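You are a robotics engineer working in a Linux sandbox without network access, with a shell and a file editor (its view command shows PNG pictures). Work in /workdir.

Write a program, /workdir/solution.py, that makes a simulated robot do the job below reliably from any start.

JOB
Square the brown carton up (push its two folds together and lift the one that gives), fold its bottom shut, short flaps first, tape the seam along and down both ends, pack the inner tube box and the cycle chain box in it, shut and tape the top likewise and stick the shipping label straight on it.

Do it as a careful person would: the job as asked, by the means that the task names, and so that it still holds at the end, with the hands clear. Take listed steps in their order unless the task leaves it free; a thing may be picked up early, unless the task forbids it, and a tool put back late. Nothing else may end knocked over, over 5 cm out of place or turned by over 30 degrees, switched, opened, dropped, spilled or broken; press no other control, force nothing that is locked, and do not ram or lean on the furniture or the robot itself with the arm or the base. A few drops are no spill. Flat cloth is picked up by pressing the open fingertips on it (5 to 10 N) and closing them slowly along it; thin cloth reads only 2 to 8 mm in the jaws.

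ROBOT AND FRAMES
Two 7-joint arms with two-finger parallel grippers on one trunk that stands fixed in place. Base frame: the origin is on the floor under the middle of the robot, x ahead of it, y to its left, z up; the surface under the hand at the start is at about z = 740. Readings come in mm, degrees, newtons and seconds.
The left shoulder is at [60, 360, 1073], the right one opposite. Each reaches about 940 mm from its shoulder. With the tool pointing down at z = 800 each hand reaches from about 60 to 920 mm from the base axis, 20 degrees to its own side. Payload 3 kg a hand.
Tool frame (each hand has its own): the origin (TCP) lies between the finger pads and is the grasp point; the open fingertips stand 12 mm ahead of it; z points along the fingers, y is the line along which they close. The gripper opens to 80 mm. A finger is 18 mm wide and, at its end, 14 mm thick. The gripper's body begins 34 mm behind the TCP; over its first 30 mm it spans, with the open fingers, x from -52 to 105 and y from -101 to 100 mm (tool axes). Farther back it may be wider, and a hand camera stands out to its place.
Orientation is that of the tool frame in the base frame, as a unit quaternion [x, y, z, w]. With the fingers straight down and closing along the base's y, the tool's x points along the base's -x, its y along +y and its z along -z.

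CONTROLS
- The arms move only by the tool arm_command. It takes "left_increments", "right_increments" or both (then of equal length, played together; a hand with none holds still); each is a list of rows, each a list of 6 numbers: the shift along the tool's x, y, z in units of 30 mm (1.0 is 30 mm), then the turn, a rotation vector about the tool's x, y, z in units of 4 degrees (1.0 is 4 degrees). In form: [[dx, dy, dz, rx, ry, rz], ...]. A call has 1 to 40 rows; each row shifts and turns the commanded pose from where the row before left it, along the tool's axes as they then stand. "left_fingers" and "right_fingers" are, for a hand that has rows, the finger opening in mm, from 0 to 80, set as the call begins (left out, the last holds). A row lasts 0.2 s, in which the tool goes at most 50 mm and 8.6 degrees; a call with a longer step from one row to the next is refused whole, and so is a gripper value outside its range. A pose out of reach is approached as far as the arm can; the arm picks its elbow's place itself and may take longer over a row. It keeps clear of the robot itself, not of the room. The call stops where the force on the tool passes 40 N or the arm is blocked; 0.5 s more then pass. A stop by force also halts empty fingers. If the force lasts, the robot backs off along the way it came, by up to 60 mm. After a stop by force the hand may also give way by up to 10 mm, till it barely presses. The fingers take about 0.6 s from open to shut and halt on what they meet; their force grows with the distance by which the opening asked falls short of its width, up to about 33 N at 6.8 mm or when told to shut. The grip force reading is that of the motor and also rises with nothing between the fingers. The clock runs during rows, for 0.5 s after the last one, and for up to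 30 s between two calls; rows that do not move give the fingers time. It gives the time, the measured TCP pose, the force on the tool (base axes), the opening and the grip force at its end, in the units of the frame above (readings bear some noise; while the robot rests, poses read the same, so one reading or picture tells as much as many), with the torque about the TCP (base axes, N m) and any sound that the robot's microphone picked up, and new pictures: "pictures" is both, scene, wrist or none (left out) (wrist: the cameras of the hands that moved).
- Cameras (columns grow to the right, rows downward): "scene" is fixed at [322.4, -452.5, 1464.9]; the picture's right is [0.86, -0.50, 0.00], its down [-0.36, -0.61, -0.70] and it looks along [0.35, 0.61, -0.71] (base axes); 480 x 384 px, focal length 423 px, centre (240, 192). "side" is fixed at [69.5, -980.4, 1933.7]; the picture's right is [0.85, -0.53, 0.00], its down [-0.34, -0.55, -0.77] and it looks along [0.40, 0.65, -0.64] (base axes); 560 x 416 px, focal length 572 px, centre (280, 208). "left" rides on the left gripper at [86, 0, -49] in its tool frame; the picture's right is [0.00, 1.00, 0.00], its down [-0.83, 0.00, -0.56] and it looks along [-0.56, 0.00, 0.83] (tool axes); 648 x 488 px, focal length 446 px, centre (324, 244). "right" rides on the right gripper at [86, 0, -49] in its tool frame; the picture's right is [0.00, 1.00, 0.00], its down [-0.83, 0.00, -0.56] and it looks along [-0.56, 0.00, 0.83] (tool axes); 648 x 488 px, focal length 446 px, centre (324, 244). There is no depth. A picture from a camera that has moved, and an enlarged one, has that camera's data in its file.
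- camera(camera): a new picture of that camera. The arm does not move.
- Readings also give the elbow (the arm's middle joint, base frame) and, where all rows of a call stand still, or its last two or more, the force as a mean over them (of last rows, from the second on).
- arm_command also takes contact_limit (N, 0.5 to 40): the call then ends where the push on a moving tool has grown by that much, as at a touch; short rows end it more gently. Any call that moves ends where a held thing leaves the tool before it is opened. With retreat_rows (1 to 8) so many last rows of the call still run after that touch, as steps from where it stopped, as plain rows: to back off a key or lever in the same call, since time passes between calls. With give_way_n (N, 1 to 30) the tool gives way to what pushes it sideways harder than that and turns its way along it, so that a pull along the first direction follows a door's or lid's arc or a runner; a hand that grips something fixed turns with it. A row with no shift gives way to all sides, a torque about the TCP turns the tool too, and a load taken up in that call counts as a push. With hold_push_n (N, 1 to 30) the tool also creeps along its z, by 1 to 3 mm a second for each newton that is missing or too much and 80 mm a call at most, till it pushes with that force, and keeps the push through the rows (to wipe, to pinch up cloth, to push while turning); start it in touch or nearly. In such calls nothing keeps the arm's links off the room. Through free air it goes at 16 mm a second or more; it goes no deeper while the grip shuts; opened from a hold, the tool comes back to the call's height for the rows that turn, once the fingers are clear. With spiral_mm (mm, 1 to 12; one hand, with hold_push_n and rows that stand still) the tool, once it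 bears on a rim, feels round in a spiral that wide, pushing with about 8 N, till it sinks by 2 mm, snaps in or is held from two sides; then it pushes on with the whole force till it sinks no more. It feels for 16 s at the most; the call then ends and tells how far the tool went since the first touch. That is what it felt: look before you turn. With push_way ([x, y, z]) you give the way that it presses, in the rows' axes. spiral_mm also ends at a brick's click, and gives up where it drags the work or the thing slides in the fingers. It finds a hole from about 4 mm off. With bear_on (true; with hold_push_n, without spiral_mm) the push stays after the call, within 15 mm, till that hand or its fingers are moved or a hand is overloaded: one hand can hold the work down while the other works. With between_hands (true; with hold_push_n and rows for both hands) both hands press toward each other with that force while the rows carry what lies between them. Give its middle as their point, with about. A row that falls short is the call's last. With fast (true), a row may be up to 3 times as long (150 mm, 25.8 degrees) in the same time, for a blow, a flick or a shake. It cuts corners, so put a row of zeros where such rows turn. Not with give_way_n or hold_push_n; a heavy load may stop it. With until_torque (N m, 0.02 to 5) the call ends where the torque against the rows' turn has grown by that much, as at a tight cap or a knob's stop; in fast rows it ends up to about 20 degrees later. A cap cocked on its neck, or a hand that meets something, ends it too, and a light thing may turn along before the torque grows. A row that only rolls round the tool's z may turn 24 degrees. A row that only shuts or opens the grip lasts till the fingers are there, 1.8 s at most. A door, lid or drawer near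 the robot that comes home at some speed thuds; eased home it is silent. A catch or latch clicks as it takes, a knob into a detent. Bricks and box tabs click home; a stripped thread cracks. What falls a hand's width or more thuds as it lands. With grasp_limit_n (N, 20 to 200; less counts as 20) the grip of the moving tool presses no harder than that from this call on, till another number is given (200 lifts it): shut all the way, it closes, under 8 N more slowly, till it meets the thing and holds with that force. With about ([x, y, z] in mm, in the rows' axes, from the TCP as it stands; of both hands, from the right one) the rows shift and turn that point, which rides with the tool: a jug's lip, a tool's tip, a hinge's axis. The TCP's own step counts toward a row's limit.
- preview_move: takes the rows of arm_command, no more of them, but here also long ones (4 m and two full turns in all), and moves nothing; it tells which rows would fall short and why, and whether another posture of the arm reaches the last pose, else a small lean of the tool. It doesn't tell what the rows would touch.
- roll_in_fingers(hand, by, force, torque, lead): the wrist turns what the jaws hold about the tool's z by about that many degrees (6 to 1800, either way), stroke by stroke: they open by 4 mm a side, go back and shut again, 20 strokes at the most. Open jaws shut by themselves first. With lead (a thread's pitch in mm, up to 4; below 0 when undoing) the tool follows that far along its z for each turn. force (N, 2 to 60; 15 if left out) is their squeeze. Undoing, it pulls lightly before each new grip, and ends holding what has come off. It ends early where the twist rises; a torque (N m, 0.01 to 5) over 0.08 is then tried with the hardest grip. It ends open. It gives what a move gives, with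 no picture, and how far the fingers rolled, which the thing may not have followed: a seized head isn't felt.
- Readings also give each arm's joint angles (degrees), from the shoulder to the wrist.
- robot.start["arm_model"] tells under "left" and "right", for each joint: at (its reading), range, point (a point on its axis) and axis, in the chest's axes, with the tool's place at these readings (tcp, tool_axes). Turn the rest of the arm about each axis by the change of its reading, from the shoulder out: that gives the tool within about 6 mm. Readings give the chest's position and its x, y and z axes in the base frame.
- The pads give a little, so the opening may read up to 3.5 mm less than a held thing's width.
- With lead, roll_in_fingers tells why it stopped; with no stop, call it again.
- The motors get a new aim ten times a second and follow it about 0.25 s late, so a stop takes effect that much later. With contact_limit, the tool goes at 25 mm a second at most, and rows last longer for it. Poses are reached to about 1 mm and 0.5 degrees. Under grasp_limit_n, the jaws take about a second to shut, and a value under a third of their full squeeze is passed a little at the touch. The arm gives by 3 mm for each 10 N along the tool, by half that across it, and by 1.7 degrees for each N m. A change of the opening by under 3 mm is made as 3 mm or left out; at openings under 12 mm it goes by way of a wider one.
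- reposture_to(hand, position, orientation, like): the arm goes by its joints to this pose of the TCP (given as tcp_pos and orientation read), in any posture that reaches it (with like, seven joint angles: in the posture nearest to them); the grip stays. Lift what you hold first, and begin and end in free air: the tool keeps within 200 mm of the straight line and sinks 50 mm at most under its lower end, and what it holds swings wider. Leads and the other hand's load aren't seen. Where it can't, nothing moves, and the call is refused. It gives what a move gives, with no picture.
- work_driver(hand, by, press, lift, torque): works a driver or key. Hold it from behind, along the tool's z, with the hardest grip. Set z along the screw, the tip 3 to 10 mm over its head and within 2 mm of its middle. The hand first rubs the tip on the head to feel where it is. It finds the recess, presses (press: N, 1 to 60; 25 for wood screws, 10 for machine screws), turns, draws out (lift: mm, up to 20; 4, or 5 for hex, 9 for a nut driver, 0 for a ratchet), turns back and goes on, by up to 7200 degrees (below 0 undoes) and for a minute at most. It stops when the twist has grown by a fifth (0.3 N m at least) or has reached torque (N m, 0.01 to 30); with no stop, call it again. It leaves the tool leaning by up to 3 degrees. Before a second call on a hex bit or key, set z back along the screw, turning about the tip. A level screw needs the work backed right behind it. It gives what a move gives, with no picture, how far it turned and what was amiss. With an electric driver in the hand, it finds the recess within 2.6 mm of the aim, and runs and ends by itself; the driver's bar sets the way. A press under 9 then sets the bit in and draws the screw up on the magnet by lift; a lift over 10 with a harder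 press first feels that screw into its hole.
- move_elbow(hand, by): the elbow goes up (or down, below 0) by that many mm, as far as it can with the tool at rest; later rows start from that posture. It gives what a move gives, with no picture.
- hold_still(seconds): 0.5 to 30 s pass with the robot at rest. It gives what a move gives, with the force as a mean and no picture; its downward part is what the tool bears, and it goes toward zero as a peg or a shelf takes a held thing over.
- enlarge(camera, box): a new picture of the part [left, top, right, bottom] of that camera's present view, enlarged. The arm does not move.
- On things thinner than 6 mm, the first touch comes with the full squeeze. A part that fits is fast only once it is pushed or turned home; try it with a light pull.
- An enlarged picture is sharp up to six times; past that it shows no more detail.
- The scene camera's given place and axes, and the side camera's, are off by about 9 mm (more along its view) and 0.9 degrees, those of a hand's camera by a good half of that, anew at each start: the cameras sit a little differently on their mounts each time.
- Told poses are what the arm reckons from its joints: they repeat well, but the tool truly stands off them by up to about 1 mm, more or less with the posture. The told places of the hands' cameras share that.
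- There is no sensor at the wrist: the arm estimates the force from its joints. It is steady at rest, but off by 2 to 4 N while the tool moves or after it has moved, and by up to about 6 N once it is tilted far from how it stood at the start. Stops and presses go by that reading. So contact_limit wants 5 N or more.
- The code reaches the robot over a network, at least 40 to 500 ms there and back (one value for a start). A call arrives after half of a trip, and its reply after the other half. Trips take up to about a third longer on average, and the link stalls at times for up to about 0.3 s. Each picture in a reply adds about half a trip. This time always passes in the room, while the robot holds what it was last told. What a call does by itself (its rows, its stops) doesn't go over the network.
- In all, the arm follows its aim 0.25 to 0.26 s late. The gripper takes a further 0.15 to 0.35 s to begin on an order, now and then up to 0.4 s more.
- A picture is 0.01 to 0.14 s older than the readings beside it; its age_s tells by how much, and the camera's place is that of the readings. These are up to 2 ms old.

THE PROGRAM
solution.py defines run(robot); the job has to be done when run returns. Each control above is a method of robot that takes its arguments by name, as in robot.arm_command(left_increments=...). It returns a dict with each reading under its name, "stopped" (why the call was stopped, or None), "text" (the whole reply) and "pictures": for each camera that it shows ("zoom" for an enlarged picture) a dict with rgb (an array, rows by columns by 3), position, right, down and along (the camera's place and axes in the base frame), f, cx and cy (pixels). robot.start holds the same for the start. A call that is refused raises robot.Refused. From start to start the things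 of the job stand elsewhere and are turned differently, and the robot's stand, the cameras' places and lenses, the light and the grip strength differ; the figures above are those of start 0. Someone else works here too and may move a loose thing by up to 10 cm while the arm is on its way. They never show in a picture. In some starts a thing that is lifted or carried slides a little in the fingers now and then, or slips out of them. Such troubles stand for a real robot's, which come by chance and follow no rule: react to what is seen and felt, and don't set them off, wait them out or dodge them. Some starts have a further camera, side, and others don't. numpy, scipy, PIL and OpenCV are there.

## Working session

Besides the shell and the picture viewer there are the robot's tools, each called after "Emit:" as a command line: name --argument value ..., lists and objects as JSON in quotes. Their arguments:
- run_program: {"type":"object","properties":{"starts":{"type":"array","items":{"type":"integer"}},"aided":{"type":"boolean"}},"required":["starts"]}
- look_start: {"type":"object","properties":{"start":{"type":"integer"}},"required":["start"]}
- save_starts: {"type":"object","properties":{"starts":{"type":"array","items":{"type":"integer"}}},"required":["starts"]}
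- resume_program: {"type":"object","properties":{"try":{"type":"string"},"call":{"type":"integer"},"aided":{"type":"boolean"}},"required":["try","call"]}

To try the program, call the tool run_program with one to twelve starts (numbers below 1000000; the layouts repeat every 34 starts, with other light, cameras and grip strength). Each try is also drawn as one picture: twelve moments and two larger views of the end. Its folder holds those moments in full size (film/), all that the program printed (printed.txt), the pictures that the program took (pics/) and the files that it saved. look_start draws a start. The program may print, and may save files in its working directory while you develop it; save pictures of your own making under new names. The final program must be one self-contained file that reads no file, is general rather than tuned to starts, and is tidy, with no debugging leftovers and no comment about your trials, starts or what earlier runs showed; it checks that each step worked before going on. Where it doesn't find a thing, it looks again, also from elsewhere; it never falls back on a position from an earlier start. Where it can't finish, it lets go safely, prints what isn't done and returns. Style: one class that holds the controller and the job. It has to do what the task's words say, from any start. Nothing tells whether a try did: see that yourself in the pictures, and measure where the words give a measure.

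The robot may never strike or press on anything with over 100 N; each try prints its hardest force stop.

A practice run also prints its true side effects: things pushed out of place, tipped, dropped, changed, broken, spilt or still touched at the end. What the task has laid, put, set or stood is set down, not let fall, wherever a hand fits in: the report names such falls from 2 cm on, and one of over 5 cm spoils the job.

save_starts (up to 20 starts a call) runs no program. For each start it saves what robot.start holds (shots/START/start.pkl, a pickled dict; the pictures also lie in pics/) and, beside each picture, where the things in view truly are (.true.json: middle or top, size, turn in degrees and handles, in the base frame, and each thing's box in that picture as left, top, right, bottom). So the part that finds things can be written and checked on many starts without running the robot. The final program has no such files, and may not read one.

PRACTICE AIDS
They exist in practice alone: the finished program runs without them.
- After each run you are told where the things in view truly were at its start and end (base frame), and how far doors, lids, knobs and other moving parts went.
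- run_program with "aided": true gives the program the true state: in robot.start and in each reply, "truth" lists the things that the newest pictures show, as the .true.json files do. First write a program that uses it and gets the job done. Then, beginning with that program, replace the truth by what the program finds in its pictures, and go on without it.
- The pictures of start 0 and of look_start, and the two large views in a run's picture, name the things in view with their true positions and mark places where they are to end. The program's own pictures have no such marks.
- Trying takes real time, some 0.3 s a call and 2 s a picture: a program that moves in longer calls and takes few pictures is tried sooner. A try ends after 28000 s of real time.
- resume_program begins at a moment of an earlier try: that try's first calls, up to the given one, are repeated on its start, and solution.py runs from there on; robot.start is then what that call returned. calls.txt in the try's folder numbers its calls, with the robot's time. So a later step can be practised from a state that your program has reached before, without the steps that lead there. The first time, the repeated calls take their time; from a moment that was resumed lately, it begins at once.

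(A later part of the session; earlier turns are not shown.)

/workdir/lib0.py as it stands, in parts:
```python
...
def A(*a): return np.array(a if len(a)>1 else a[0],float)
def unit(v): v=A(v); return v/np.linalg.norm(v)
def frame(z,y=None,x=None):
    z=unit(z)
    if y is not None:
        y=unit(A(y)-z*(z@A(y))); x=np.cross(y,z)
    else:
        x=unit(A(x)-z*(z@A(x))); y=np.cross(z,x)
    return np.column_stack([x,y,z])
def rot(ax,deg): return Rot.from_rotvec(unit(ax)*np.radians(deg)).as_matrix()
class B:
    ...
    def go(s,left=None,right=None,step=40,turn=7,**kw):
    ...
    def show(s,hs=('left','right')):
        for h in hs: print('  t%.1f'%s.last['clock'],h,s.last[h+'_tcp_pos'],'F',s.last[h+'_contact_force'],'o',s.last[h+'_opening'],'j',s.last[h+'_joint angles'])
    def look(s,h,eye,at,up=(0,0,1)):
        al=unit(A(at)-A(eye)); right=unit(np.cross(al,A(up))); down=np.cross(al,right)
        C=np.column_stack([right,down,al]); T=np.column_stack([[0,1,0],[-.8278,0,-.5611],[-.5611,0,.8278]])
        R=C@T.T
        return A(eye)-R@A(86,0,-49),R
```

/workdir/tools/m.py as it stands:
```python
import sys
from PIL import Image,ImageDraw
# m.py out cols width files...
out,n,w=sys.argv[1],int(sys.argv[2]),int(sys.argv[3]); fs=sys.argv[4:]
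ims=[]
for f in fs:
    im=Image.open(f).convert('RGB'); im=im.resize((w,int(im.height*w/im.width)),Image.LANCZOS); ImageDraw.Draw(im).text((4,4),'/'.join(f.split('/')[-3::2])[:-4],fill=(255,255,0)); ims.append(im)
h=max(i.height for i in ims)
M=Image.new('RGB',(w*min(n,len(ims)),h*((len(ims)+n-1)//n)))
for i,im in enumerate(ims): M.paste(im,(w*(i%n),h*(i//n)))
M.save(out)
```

Emit:
run_program --starts '[0]'

```text
start 0: the program ran to its end; ended at 18 s after 11 calls; force stops 0; side effects: none; picture: runs/006_start0/film.png
truly, at the start (base frame, mm): brown carton middle [603.0, 145.0, 742.0], turned -92.0 degrees; inner tube box middle [616.0, 391.0, 764.0], turned 52.0 degrees; brown carton inside top [564.0, 147.0, 818.0], turned -92.0 degrees; cycle chain box middle [508.0, 329.0, 756.0], turned -99.0 degrees; shipping label middle [746.0, 372.0, 815.0], turned -120.0 degrees; brown carton back wall middle [599.0, -4.0, 751.0], turned to 178.0 degrees (shut 90.0, open 0.0); brown carton back bottom flap middle [515.0, -2.0, 751.0], turned to 0.0 degrees (shut 90.0, open 0.0); brown carton right wall middle [598.0, -40.0, 744.0], turned to 2.0 degrees (shut 90.0, open 0.0); brown carton right bottom flap middle [518.0, -37.0, 744.0], turned to -0.0 degrees (shut 90.0, open 0.0); brown carton back top flap middle [682.0, -7.0, 751.0], turned to 0.0 degrees (shut 90.0, open 0.0); brown carton front bottom flap middle [520.0, 148.0, 742.0], turned to 0.0 degrees (shut 90.0, open 0.0); brown carton left wall middle [605.0, 180.0, 748.0], turned to 2.0 degrees (shut 90.0, open 0.0); brown carton left bottom flap middle [525.0, 183.0, 748.0], turned to 0.0 degrees (shut 90.0, open 0.0); brown carton front top flap middle [687.0, 143.0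, 742.0], turned to 0.0 degrees (shut 90.0, open 0.0); red tape gun middle [652.0, -233.0, 769.0], turned 5.0 degrees; brown carton left top flap middle [684.0, 178.0, 748.0], turned to 0.0 degrees (shut 90.0, open 0.0)
truly, at the end (base frame, mm): brown carton middle [603.0, 145.0, 742.0], turned -92.0 degrees; inner tube box middle [616.0, 391.0, 764.0], turned 52.0 degrees; brown carton inside top [564.0, 147.0, 818.0], turned -92.0 degrees; cycle chain box middle [508.0, 329.0, 756.0], turned -99.0 degrees; brown carton right bottom flap middle [518.0, -37.0, 744.0], turned to -0.0 degrees (shut 90.0, open 0.0); brown carton back bottom flap middle [515.0, -2.0, 751.0], turned to 0.0 degrees (shut 90.0, open 0.0); brown carton right wall middle [598.0, -40.0, 744.0], turned to 2.0 degrees (shut 90.0, open 0.0); red tape gun middle [652.0, -233.0, 769.0], turned 5.0 degrees; brown carton back wall middle [599.0, -4.0, 751.0], turned to 178.0 degrees (shut 90.0, open 0.0); brown carton right top flap middle [677.0, -42.0, 744.0], turned to -0.0 degrees (shut 90.0, open 0.0); brown carton back top flap middle [682.0, -7.0, 751.0], turned to 0.0 degrees (shut 90.0, open 0.0); planet pinion middle [538.0, -415.0, 745.0], turned -76.0 degrees; brown carton left bottom flap middle [525.0, 183.0, 748.0], turned to 0.0 degrees (shut 90.0, open 0.0); hub cone middle [638.0, -415.0, 747.0], turned -90.0 degrees; brown carton front bottom flap middle [520.0, 148.0, 742.0], turned to 0.0 degrees (shut 90.0, open 0.0); planet pinion middle [546.0, -470.0, 745.0], turned -83.0 degrees
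truly, parts that move: brown carton back wall turns from 90 (shut) to 0 (open) degrees: 178 at the start, 178 to 178 on the way, 178 at the end; brown carton back bottom flap turns from 90 (shut) to 0 (open) degrees: 0 at the start, 0 to 0 on the way, 0 at the end; brown carton right wall turns from 90 (shut) to 0 (open) degrees: 2 at the start, 2 to 2 on the way, 2 at the end; brown carton right bottom flap turns from 90 (shut) to 0 (open) degrees: -0 at the start, -0 to -0 on the way, -0 at the end; brown carton back top flap turns from 90 (shut) to 0 (open) degrees: 0 at the start, 0 to 0 on the way, 0 at the end; brown carton front bottom flap turns from 90 (shut) to 0 (open) degrees: 0 at the start, 0 to 0 on the way, 0 at the end; brown carton left wall turns from 90 (shut) to 0 (open) degrees: 2 at the start, 2 to 2 on the way, 2 at the end; brown carton left bottom flap turns from 90 (shut) to 0 (open) degrees: 0 at the start, 0 to 0 on the way, 0 at the end
  t1.7 right [499.7, -150.2, 999.4] F [0.5, 1.9, -1.0] o 80.2 j [24.1, -5.1, 1.4, 135.9, 0.3, 49.1, 25.3]
  t4.8 left [434.9, 308.9, 1115.3] F [0.5, -0.6, 0.8] o 80.2 j [16.4, -36.8, -18.0, 149.1, 19.3, 61.7, -48.8]
  t4.8 right [499.2, -149.4, 999.5] F [1.4, -0.8, 1.9] o 80.2 j [24.1, -5.0, 1.5, 135.8, 0.2, 49.2, 25.5]
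stopped (left hand): the arm was blocked; the commanded pose is now the measured one clock: 4.8
left_tcp_pos: [434.9, 308.9, 1115.3]
left_orientation: [0.344, 0.907, -0.208, 0.126]
left_contact_force: [0.5, -0.6, 0.8]
left_ft_torque: [0.06, 0.25, -0.02]
left_opening: 80.2
left_finger_
STOP stopped in row 3 (left hand): the arm was blocked; the commanded pose is now the measured one
  t6.1 left [445.3, 285.1, 1116.9] F [1.3, -0.9, 2.4] o 80.2 j [20.9, -35.4, -19.8, 148.8, 23.3, 58.8, -55.8]
  t10.2 right [500.6, -149.6, 1000.0] F [1.8, 0.2, 1.0] o 30.4 j [19.4, -4.8, 6.1, 135.5, 0.4, 49.4, 115.2]
  t17.0 right [499.7, -150.2, 999.3] F [-0.2, 0.0, 1.5] o 0.0 j [25.5, -5.0, 0.0, 135.8, 0.5, 49.2, -65.1]
```

```bash
cd /workdir; python3 tools/m.py v/b.png 3 648 $(ls runs/006_start0/pics/*.png | tail -6)
```

```text
(no output)
```

View /workdir/v/b.png

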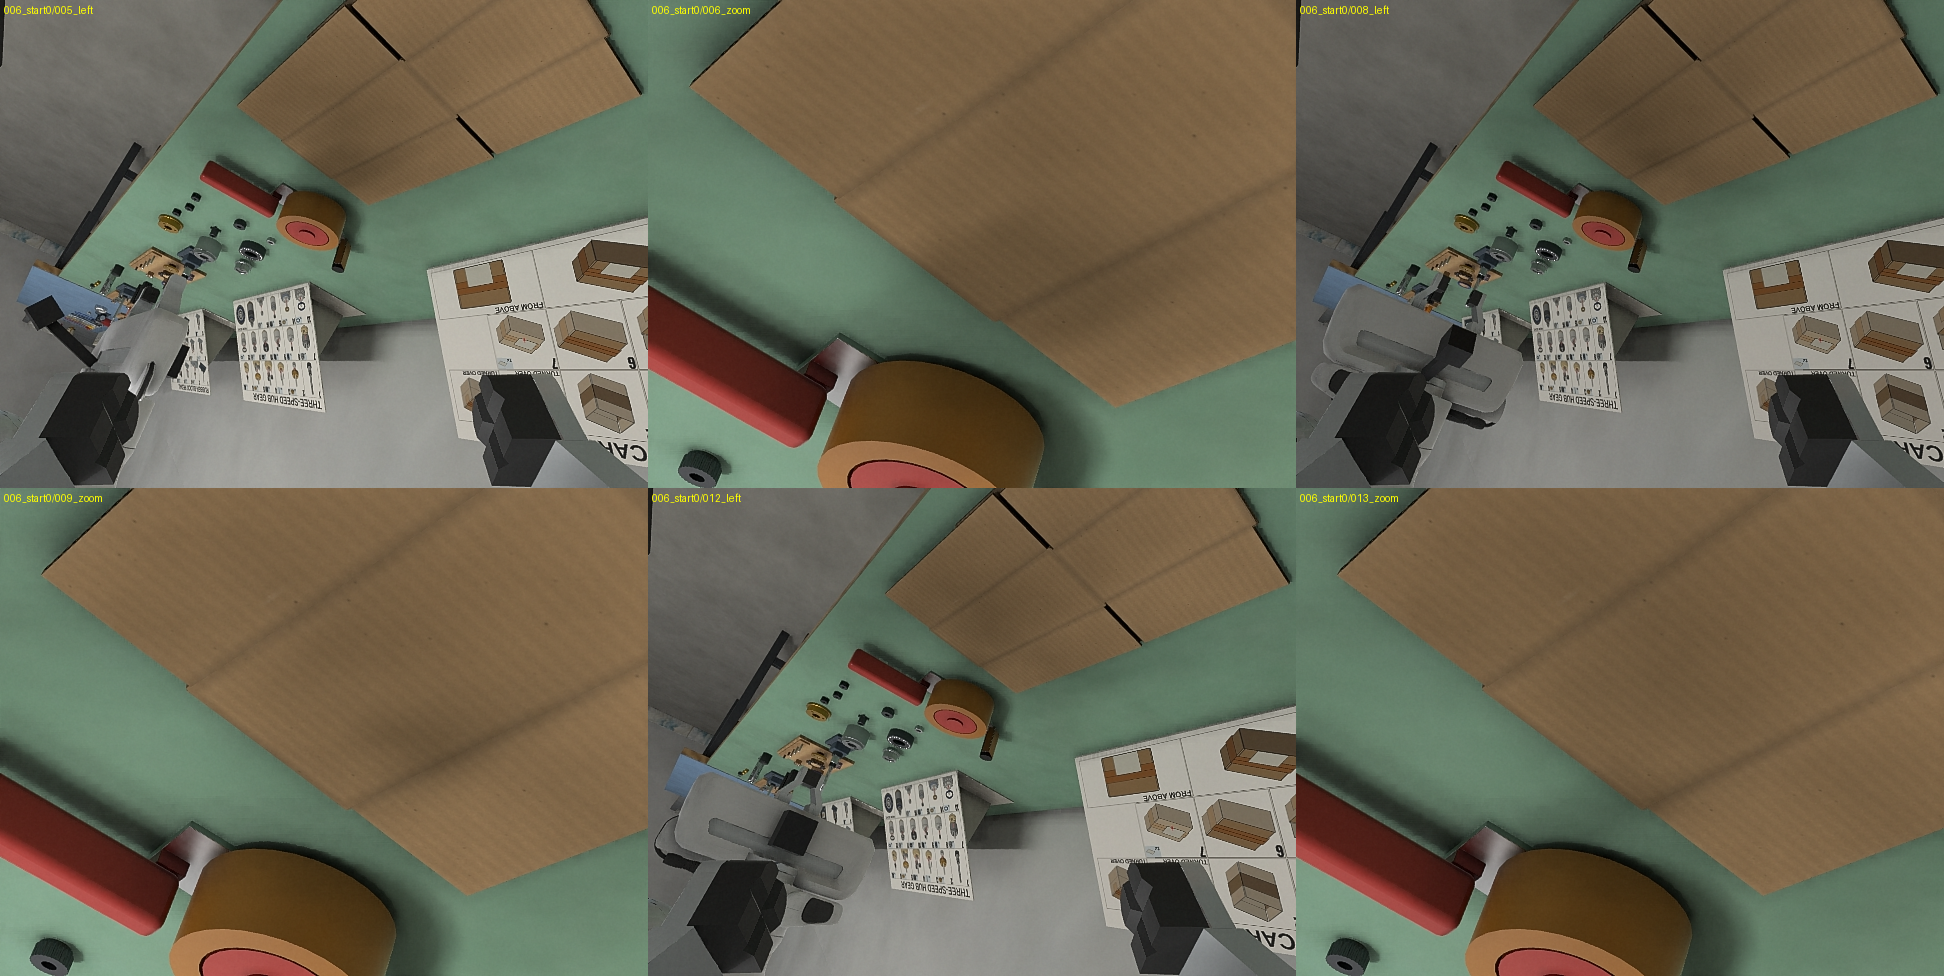

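View /workdir/runs/006_start0/film.png

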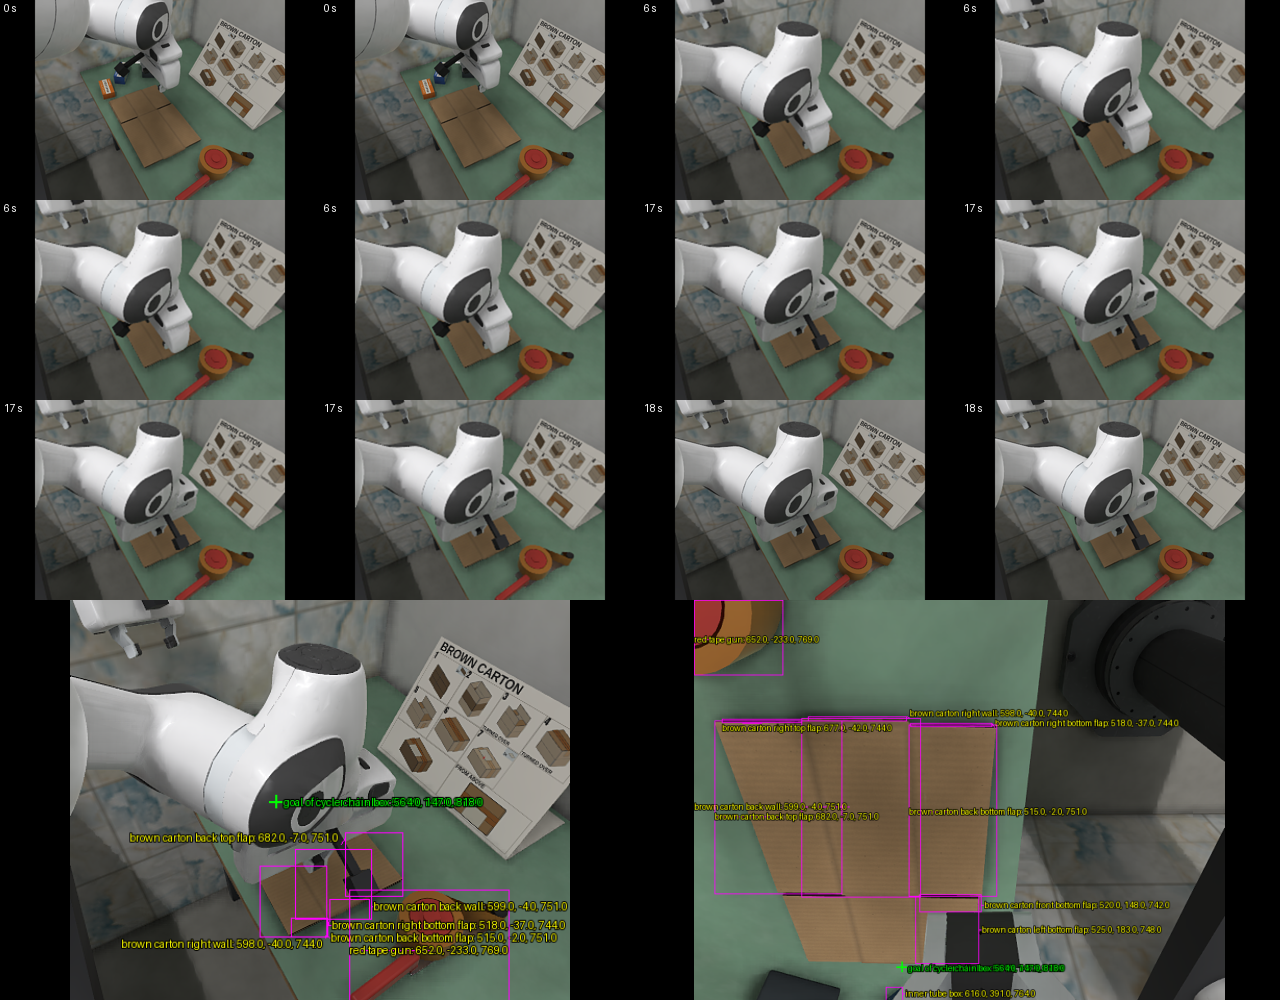

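```bash
cd /workdir; cat > tools/ortho.py <<'E'
import pickle,sys,json,numpy as np,cv2
def proj(c,P):
    d=P-np.array(c['position']); z=d@np.array(c['along'])
    return np.stack([c['cx']+c['f']*(d@np.array(c['right']))/z,c['cy']+c['f']*(d@np.array(c['down']))/z],-1),z
def ortho(c,z=740,x=(150,1250),y=(-700,750),res=2.0,grid=True):
    xs=np.arange(x[1],x[0],-res); ys=np.arange(y[1],y[0],-res)
    X,Y=np.meshgrid(xs,ys,indexing='ij'); P=np.stack([X,Y,np.full_like(X,z)],-1)
    uv,d=proj(c,P); uv[d<1]=-1
    im=cv2.remap(c['rgb'],(uv[...,0]-.5).astype('f4'),(uv[...,1]-.5).astype('f4'),cv2.INTER_LINEAR)
    if grid:
        for gx in range(int(np.ceil(x[0]/100))*100,int(x[1]),100):
            r=int((x[1]-gx)/res); im[r:r+1,::3]=(255,255,0); cv2.putText(im,str(gx),(0,r),0,.35,(255,255,0))
        for gy in range(int(np.ceil(y[0]/100))*100,int(y[1]),100):
            r=int((y[1]-gy)/res); im[::3,r:r+1]=(255,255,0); cv2.putText(im,str(gy),(r,10),0,.35,(255,255,0))
    return im
def load(f):
    c=json.load(open(f[:-4]+'.json')); c['rgb']=cv2.imread(f)[...,::-1].copy(); return c
if __name__=='__main__':
    ims=[]
    for a in sys.argv[2:]:
        s,cam=a.split(':'); ims.append(ortho(pickle.load(open(f'shots/{s}/start.pkl','rb'))['pictures'][cam]))
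    while len(ims)%2: ims.append(ims[0]*0)
    cv2.imwrite(sys.argv[1],np.vstack([np.hstack(ims[i:i+2]) for i in range(0,len(ims),2)])[...,::-1])
E
python3 tools/ortho.py v/a.png 0:left 0:side 2:side 12:side
```

```text
(no output)
```

View /workdir/v/a.png

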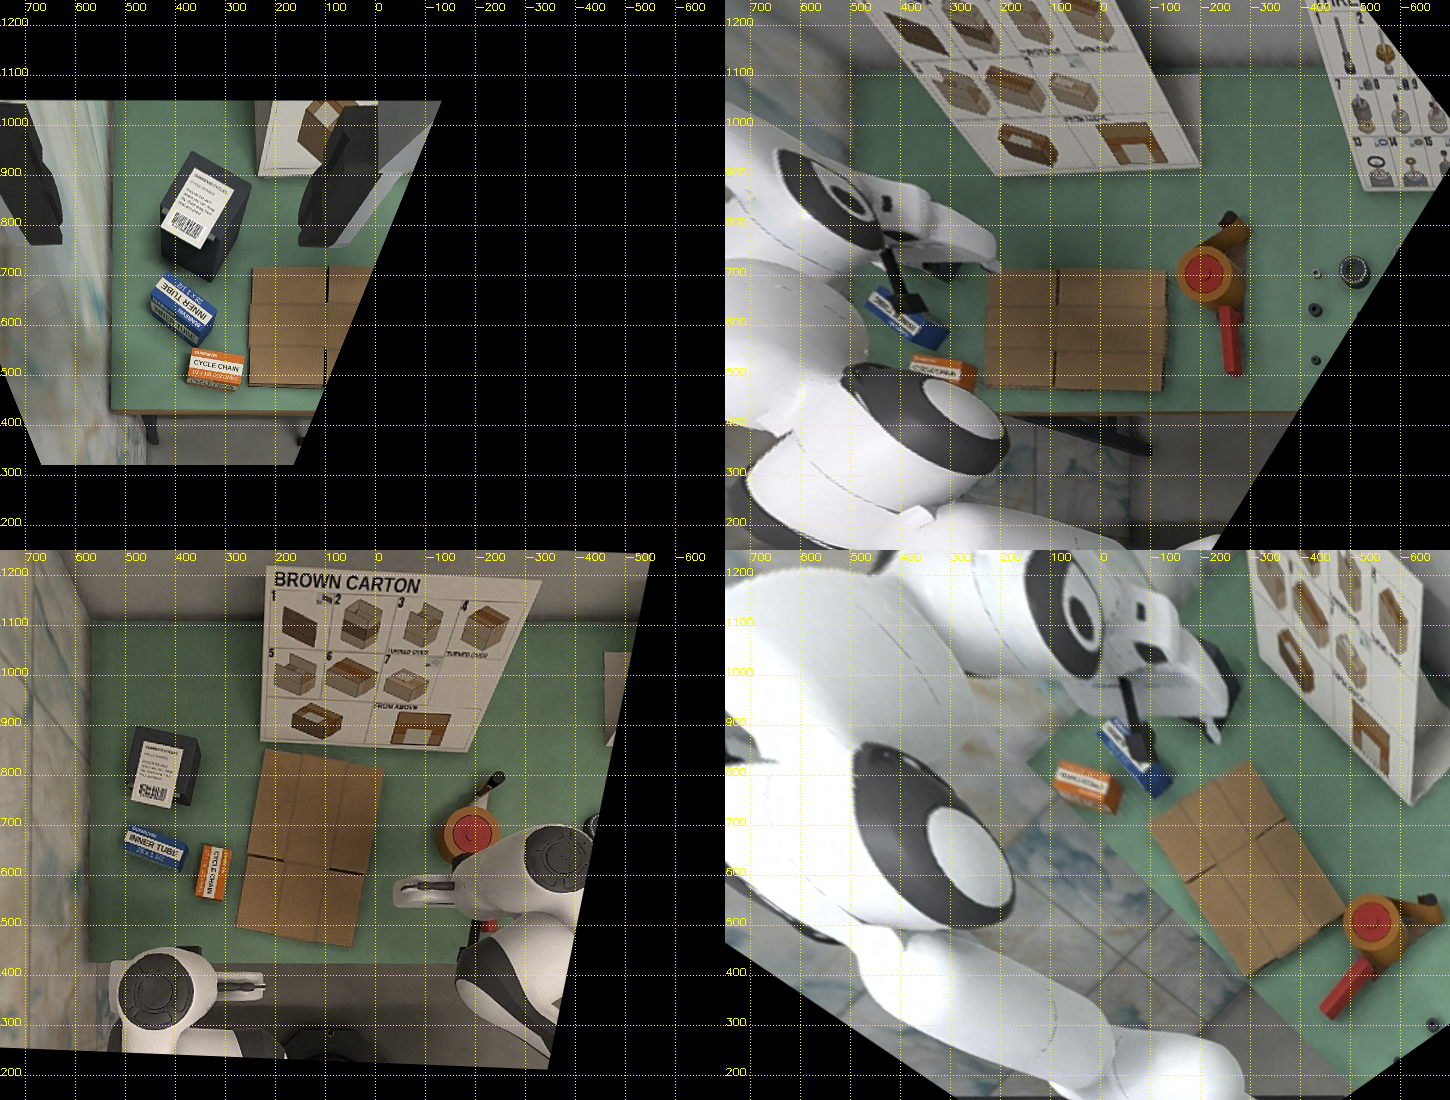

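```bash
cd /workdir; cat lib0.py > solution.py; cat >> solution.py <<'E'
def run(robot):
    b=B(robot)
    D=frame((0,0,-1),y=(0,1,0))
    P=A(520,250,1000)
    eye=A(520,-150,1050)
    p,R=b.look('right',eye,P+A(0,0,50),up=(0,0,-1))
    b.go(right=[(p,R)])
    b.go(left=[(P,D)],left_fingers=80)
    def pics():
        robot.camera(camera='right')
        robot.enlarge(camera='right',box=[224,130,424,280])
    pics()
    b.go(left=[(P,rot((0,0,1),90)@D)],left_fingers=30)
    pics()
    b.go(left=[(P,D),(P,rot((0,0,1),-90)@D)],left_fingers=0)
    pics()
E
```

```text
(no output)
```

Emit:
run_program --starts '[0]'

```text
start 0: the program ran to its end; ended at 17 s after 10 calls; force stops 0; side effects: none; picture: runs/007_start0/film.png
truly, at the start (base frame, mm): brown carton middle [603.0, 145.0, 742.0], turned -92.0 degrees; inner tube box middle [616.0, 391.0, 764.0], turned 52.0 degrees; brown carton inside top [564.0, 147.0, 818.0], turned -92.0 degrees; cycle chain box middle [508.0, 329.0, 756.0], turned -99.0 degrees; shipping label middle [746.0, 372.0, 815.0], turned -120.0 degrees; brown carton back wall middle [599.0, -4.0, 751.0], turned to 178.0 degrees (shut 90.0, open 0.0); brown carton back bottom flap middle [515.0, -2.0, 751.0], turned to 0.0 degrees (shut 90.0, open 0.0); brown carton right wall middle [598.0, -40.0, 744.0], turned to 2.0 degrees (shut 90.0, open 0.0); brown carton right bottom flap middle [518.0, -37.0, 744.0], turned to -0.0 degrees (shut 90.0, open 0.0); brown carton back top flap middle [682.0, -7.0, 751.0], turned to 0.0 degrees (shut 90.0, open 0.0); brown carton front bottom flap middle [520.0, 148.0, 742.0], turned to 0.0 degrees (shut 90.0, open 0.0); brown carton left wall middle [605.0, 180.0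, 748.0], turned to 2.0 degrees (shut 90.0, open 0.0); brown carton left bottom flap middle [525.0, 183.0, 748.0], turned to 0.0 degrees (shut 90.0, open 0.0); brown carton front top flap middle [687.0, 143.0, 742.0], turned to 0.0 degrees (shut 90.0, open 0.0); red tape gun middle [652.0, -233.0, 769.0], turned 5.0 degrees; brown carton left top flap middle [684.0, 178.0, 748.0], turned to 0.0 degrees (shut 90.0, open 0.0)
truly, at the end (base frame, mm): brown carton middle [603.0, 145.0, 742.0], turned -92.0 degrees; inner tube box middle [616.0, 391.0, 764.0], turned 52.0 degrees; brown carton inside top [564.0, 147.0, 818.0], turned -92.0 degrees; cycle chain box middle [508.0, 329.0, 756.0], turned -99.0 degrees; shipping label middle [746.0, 372.0, 815.0], turned -120.0 degrees; brown carton left bottom flap middle [525.0, 183.0, 748.0], turned to 0.0 degrees (shut 90.0, open 0.0); brown carton left wall middle [605.0, 180.0, 748.0], turned to 2.0 degrees (shut 90.0, open 0.0); brown carton front bottom flap middle [520.0, 148.0, 742.0], turned to 0.0 degrees (shut 90.0, open 0.0); brown carton left top flap middle [684.0, 178.0, 748.0], turned to 0.0 degrees (shut 90.0, open 0.0); brown carton front top flap middle [687.0, 143.0, 742.0], turned to 0.0 degrees (shut 90.0, open 0.0); brown carton back bottom flap middle [515.0, -2.0, 751.0], turned to 0.0 degrees (shut 90.0, open 0.0); brown carton right bottom flap middle [518.0, -37.0, 744.0], turned to -0.0 degrees (shut 90.0, open 0.0); label feeder middle [769.0, 359.0, 777.0], turned -120.0 degrees; brown carton back wall middle [599.0, -4.0, 751.0], turned to 178.0 degrees (shut 90.0, open 0.0); brown carton right wall middle [598.0, -40.0, 744.0], turned to 2.0 degrees (shut 90.0, open 0.0); brown carton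 back top flap middle [682.0, -7.0, 751.0], turned to 0.0 degrees (shut 90.0, open 0.0)
truly, parts that move: brown carton back wall turns from 90 (shut) to 0 (open) degrees: 178 at the start, 178 to 178 on the way, 178 at the end; brown carton back bottom flap turns from 90 (shut) to 0 (open) degrees: 0 at the start, 0 to 0 on the way, 0 at the end; brown carton right wall turns from 90 (shut) to 0 (open) degrees: 2 at the start, 2 to 2 on the way, 2 at the end; brown carton right bottom flap turns from 90 (shut) to 0 (open) degrees: -0 at the start, -0 to -0 on the way, -0 at the end; brown carton back top flap turns from 90 (shut) to 0 (open) degrees: 0 at the start, 0 to 0 on the way, 0 at the end; brown carton front bottom flap turns from 90 (shut) to 0 (open) degrees: 0 at the start, 0 to 0 on the way, 0 at the end; brown carton left wall turns from 90 (shut) to 0 (open) degrees: 2 at the start, 2 to 2 on the way, 2 at the end; brown carton left bottom flap turns from 90 (shut) to 0 (open) degrees: 0 at the start, 0 to 0 on the way, 0 at the end
  t3.7 right [520.3, -61.2, 1094.5] F [0.4, 3.3, -0.2] o 80.2 j [25.0, -6.5, -3.7, 132.2, 69.6, 54.8, -113.0]
  t5.6 left [519.5, 249.9, 999.3] F [-0.3, 0.4, 0.7] o 80.2 j [-1.6, -7.5, 15.0, 138.3, 2.4, 49.2, 11.7]
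  t9.8 left [520.0, 250.2, 1001.1] F [-1.4, 1.1, -1.0] o 30.4 j [-7.3, -8.1, 20.6, 138.5, 3.8, 48.9, 100.6]
  t16.5 left [519.5, 249.8, 999.8] F [1.4, 1.4, 0.8] o 0.0 j [5.8, -7.4, 7.7, 138.3, 1.2, 49.3, -77.5]
```

```bash
cd /workdir; python3 tools/m.py v/b.png 2 648 $(ls runs/007_start0/pics/*.png | tail -6)
```

```text
(no output)
```

View /workdir/v/b.png

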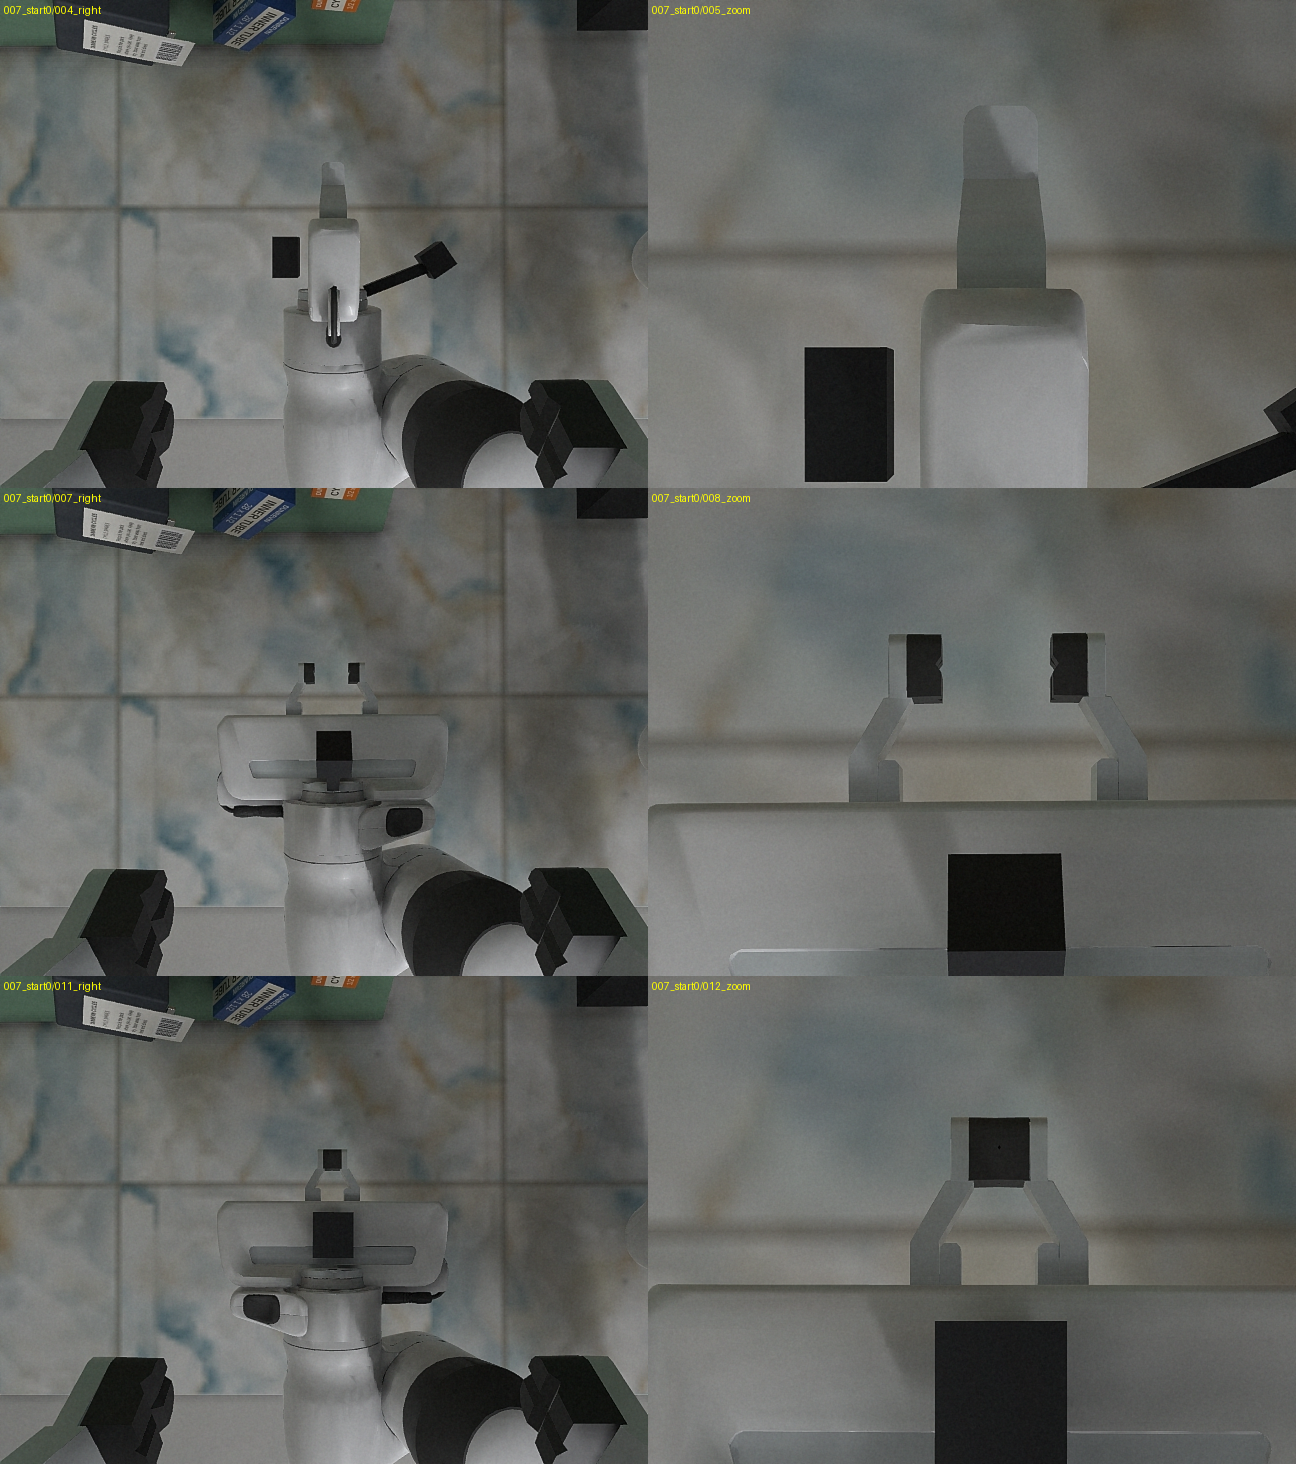

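```bash
cd /workdir; cat >> lib0.py <<'E'
    def T(s):
        return {t['name'].replace('brown carton ','').replace('brown carton','carton'):t for t in s.last.get('truth',[])}
    def st(s):
        T=s.T(); c=T.get('carton',{})
        print('    C',c.get('centre'),c.get('yaw'),c.get('tilt'),' '.join('%s=%d'%(''.join(w[0] if w not in('back',) else 'K' for w in n.split()),t['now']) for n,t in sorted(T.items()) if 'now' in t))
def tilt(d,th,cam=1):
    "fingers lean th degrees from straight down toward horizontal direction d; cam=+1: camera on the upper side"
    d=unit(d); z=d*np.sin(np.radians(th))-A(0,0,1)*np.cos(np.radians(th))
    x=d*np.cos(np.radians(th))+A(0,0,1)*np.sin(np.radians(th))
    return frame(z,x=x*cam)
E
cat lib0.py > solution.py; cat >> solution.py <<'E'
def run(robot):
    b=B(robot)
    u=A(-0.0349,-0.9994,0); c=A(603,145,740)
    Bp=c-110*u; Ap=c+260*u
    RL=tilt(u,15,-1); RR=tilt(-u,20,-1)
    z=A(0,0,1)
    b.go(left=[(Bp-22*u+150*z,RL)],right=[(Ap+22*u+150*z,RR)],left_fingers=40,right_fingers=40,pictures='scene'); b.st()
    b.go(left=[(Bp-22*u+16*z,RL)],right=[(Ap+22*u+17*z,RR)],step=25,pictures='both'); b.st()
    b.go(left=[(Bp-13*u+16*z,RL)],right=[(Ap+13*u+17*z,RR)],step=5); b.st()
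    for d in (2,5,8,12,20,30):
        b.go(right=[(Ap+(13-d)*u+17*z,RR)],step=2); b.st(); b.show(['left'])
    robot.camera(camera='side')
E
```

```text
(no output)
```

Emit:
run_program --starts '[0]' --aided true

```text
start 0: the program ran to its end; ended at 18 s after 10 calls; force stops 1, the hardest at 84 N; side effects: spares carton right is still touched; spares carton left is still touched; spares tube is still touched; picture: runs/008_start0/film.png
truly, at the start (base frame, mm): brown carton middle [603.0, 145.0, 742.0], turned -92.0 degrees; inner tube box middle [616.0, 391.0, 764.0], turned 52.0 degrees; brown carton inside top [564.0, 147.0, 818.0], turned -92.0 degrees; cycle chain box middle [508.0, 329.0, 756.0], turned -99.0 degrees; shipping label middle [746.0, 372.0, 815.0], turned -120.0 degrees; brown carton back wall middle [599.0, -4.0, 751.0], turned to 178.0 degrees (shut 90.0, open 0.0); brown carton back bottom flap middle [515.0, -2.0, 751.0], turned to 0.0 degrees (shut 90.0, open 0.0); brown carton right wall middle [598.0, -40.0, 744.0], turned to 2.0 degrees (shut 90.0, open 0.0); brown carton right bottom flap middle [518.0, -37.0, 744.0], turned to -0.0 degrees (shut 90.0, open 0.0); brown carton back top flap middle [682.0, -7.0, 751.0], turned to 0.0 degrees (shut 90.0, open 0.0); brown carton front bottom flap middle [520.0, 148.0, 742.0], turned to 0.0 degrees (shut 90.0, open 0.0); brown carton left wall middle [605.0, 180.0, 748.0], turned to 2.0 degrees (shut 90.0, open 0.0); brown carton left bottom flap middle [525.0, 183.0, 748.0], turned to 0.0 degrees (shut 90.0, open 0.0); brown carton front top flap middle [687.0, 143.0, 742.0], turned to 0.0 degrees (shut 90.0, open 0.0); red tape gun middle [652.0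, -233.0, 769.0], turned 5.0 degrees; brown carton left top flap middle [684.0, 178.0, 748.0], turned to 0.0 degrees (shut 90.0, open 0.0)
truly, at the end (base frame, mm): inner tube box middle [616.0, 386.0, 764.0], turned 52.0 degrees; cycle chain box middle [507.0, 337.0, 756.0], turned -96.0 degrees; shipping label middle [746.0, 372.0, 815.0], turned -120.0 degrees; brown carton left wall middle [609.0, 212.0, 748.0], turned to 2.0 degrees (shut 90.0, open 0.0); brown carton right wall middle [607.0, -9.0, 744.0], turned to 2.0 degrees (shut 90.0, open 0.0); brown carton left top flap middle [689.0, 211.0, 748.0], turned to 0.0 degrees (shut 90.0, open 0.0); brown carton right bottom flap middle [527.0, -8.0, 744.0], turned to -0.0 degrees (shut 90.0, open 0.0); brown carton back wall middle [607.0, 27.0, 751.0], turned to 178.0 degrees (shut 90.0, open 0.0); brown carton right top flap middle [687.0, -9.0, 744.0], turned to -0.0 degrees (shut 90.0, open 0.0); brown carton front top flap middle [693.0, 176.0, 742.0], turned to 0.0 degrees (shut 90.0, open 0.0); brown carton back bottom flap middle [524.0, 28.0, 751.0], turned to 0.0 degrees (shut 90.0, open 0.0); brown carton back top flap middle [691.0, 26.0, 751.0], turned to 0.0 degrees (shut 90.0, open 0.0); red tape gun middle [652.0, -234.0, 769.0], turned 6.0 degrees; label feeder middle [769.0, 359.0, 777.0], turned -120.0 degrees; hub cone middle [638.0, -415.0, 747.0], turned -90.0 degrees; planet pinion middle [538.0, -415.0, 745.0], turned -76.0 degrees
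truly, parts that move: brown carton back wall turns from 90 (shut) to 0 (open) degrees: 178 at the start, 178 to 178 on the way, 178 at the end; brown carton back bottom flap turns from 90 (shut) to 0 (open) degrees: 0 at the start, 0 to 0 on the way, 0 at the end; brown carton right wall turns from 90 (shut) to 0 (open) degrees: 2 at the start, 2 to 2 on the way, 2 at the end; brown carton right bottom flap turns from 90 (shut) to 0 (open) degrees: -0 at the start, -0 to -0 on the way, -0 at the end; brown carton back top flap turns from 90 (shut) to 0 (open) degrees: 0 at the start, 0 to 0 on the way, 0 at the end; brown carton front bottom flap turns from 90 (shut) to 0 (open) degrees: 0 at the start, 0 to 0 on the way, 0 at the end; brown carton left wall turns from 90 (shut) to 0 (open) degrees: 2 at the start, 2 to 2 on the way, 2 at the end; brown carton left bottom flap turns from 90 (shut) to 0 (open) degrees: 0 at the start, 0 to 0 on the way, -0 at the end
 from after the stop); the commanded pose is now the measured one
  t5.7 left [608.4, 278.1, 768.9] F [0.2, -1.6, 2.0] o 39.9 j [8.0, 32.7, -0.4, 122.9, 35.1, 27.1, -116.0]
  t5.7 right [594.0, -136.2, 771.1] F [2.6, 0.9, 1.4] o 39.9 j [2.0, 35.9, 19.2, 122.6, 24.6, 17.9, -94.0]
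    C None None None Kbf=0 Ktf=0 Kw=178 fbf=0 ftf=0 lbf=0 ltf=0 lw=2 rbf=0 rtf=0 rw=2
  t7.7 left [608.5, 269.0, 761.5] F [-0.1, 0.3, 12.1] o 39.9 j [10.1, 33.9, -1.1, 122.6, 33.8, 25.5, -113.6]
  t7.7 right [593.7, -127.1, 760.8] F [-1.7, 2.3, 12.1] o 39.9 j [4.8, 37.4, 17.4, 121.5, 23.4, 16.9, -91.6]
    C None None None Kbf=0 Ktf=0 Kw=178 fbf=0 ftf=0 lbf=0 ltf=0 lw=2 rbf=0 rtf=0 rw=2
  t9.1 right [594.2, -126.0, 760.8] F [-3.0, 3.4, 16.8] o 39.9 j [4.2, 37.6, 18.2, 121.8, 23.9, 15.8, -92.6]
    C None None None Kbf=0 Ktf=0 Kw=178 fbf=0 ftf=0 lbf=0 ltf=0 lw=2 rbf=0 rtf=0 rw=2
  t9.1 left [608.3, 269.0, 761.3] F [0.8, 1.4, 11.8] o 39.9 j [10.2, 33.9, -1.2, 122.6, 33.7, 25.5, -113.6]
  t10.4 right [594.6, -122.9, 760.1] F [-3.1, 3.1, 20.5] o 39.9 j [3.9, 38.1, 18.6, 121.1, 24.1, 16.5, -92.4]
    C None None None Kbf=0 Ktf=0 Kw=178 fbf=0 ftf=0 lbf=0 ltf=0 lw=2 rbf=0 rtf=0 rw=2
  t10.4 left [608.2, 269.0, 761.4] F [0.9, 1.0, 12.1] o 39.9 j [10.2, 33.9, -1.1, 122.6, 33.7, 25.5, -113.7]
  t11.8 right [594.2, -119.7, 758.3] F [-3.3, 3.0, 22.3] o 39.9 j [3.8, 38.5, 19.0, 120.8, 24.2, 16.4, -92.7]
    C None None None Kbf=0 Ktf=0 Kw=178 fbf=0 ftf=0 lbf=0 ltf=0 lw=2 rbf=0 rtf=0 rw=2
  t11.8 left [608.2, 269.0, 761.4] F [1.0, 1.1, 11.7] o 39.9 j [10.2, 33.9, -1.1, 122.6, 33.7, 25.5, -113.7]
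  t13.1 right [594.1, -118.0, 754.5] F [-3.9, -1.2, 19.9] o 39.5 j [-1.8, 40.6, 24.1, 120.4, 26.6, 16.2, -98.0]
    C None None None Kbf=0 Ktf=0 Kw=178 fbf=0 ftf=0 lbf=0 ltf=0 lw=2 rbf=0 rtf=0 rw=2
  t13.1 left [608.1, 269.0, 761.4] F [2.2, 0.2, 12.5] o 39.9 j [10.1, 33.9, -1.2, 122.5, 33.6, 25.8, -113.6]
  t15.1 right [594.3, -113.3, 754.6] F [-0.1, -7.3, 7.5] o 39.9 j [4.3, 39.4, 19.1, 120.0, 24.4, 16.5, -91.4]
    C None None None Kbf=0 Ktf=0 Kw=178 fbf=0 ftf=0 lbf=0 ltf=0 lw=2 rbf=0 rtf=0 rw=2
  t15.1 left [608.0, 269.0, 761.4] F [0.9, 0.5, 13.2] o 39.9 j [10.1, 33.9, -1.2, 122.5, 33.6, 25.8, -113.6]
  t17.5 right [593.8, -96.4, 754.7] F [-1.9, -11.4, 9.5] o 39.9 j [5.9, 40.1, 19.0, 118.6, 23.4, 17.2, -90.6]
    C None None None Kbf=0 Ktf=0 Kw=178 fbf=0 ftf=0 lbf=0 ltf=0 lw=2 rbf=0 rtf=0 rw=2
  t17.5 left [608.1, 269.0, 761.5] F [1.5, 0.3, 12.7] o 39.9 j [10.1, 33.9, -1.1, 122.5, 33.6, 25.8, -113.7]
```

```bash
cd /workdir; cat lib0.py > solution.py; cat >> solution.py <<'E'
def run(robot):
    b=B(robot)
    u=A(0,-1,0); c=A(578,195,740)
    Bp=c-110*u; Ap=c+260*u
    RL=tilt(u,0,-1); RR=tilt(-u,0,-1)
    z=A(0,0,1)
    b.go(left=[(Bp-22*u+120*z,RL)],right=[(Ap+22*u+120*z,RR)],left_fingers=40,right_fingers=40,pictures='scene'); b.st()
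    b.go(left=[(Bp-22*u+14*z,RL)],right=[(Ap+22*u+14*z,RR)],step=10); b.st()
    b.go(left=[(Bp-13*u+14*z,RL)],right=[(Ap+13*u+14*z,RR)],step=5); b.st()
    for d in (2,5,8,12,20,30):
        b.go(right=[(Ap+(13-d)*u+14*z,RR)],step=2); b.st()
    robot.camera(camera='side')
E
sed -i "s/for h in hs: print('  t%.1f'%s.last\['clock'\],h,s.last\[h+'_tcp_pos'\],'F',s.last\[h+'_contact_force'\],'o',s.last\[h+'_opening'\],'j',s.last\[h+'_joint angles'\])/print('t%.1f'%s.last['clock'],*['%s %s F%s o%.0f'%(h[0].upper(),A(s.last[h+'_tcp_pos']),np.round(s.last[h+'_contact_force']).astype(int),s.last[h+'_opening']) for h in ('left','right')])/" lib0.py solution.py; grep -n "def show" -A2 lib0.py
```

```text
40:    def show(s,hs=('left','right')):
41-        print('t%.1f'%s.last['clock'],*['%s %s F%s o%.0f'%(h[0].upper(),A(s.last[h+'_tcp_pos']),np.round(s.last[h+'_contact_force']).astype(int),s.last[h+'_opening']) for h in ('left','right')])
42-    def look(s,h,eye,at,up=(0,0,1)):
```

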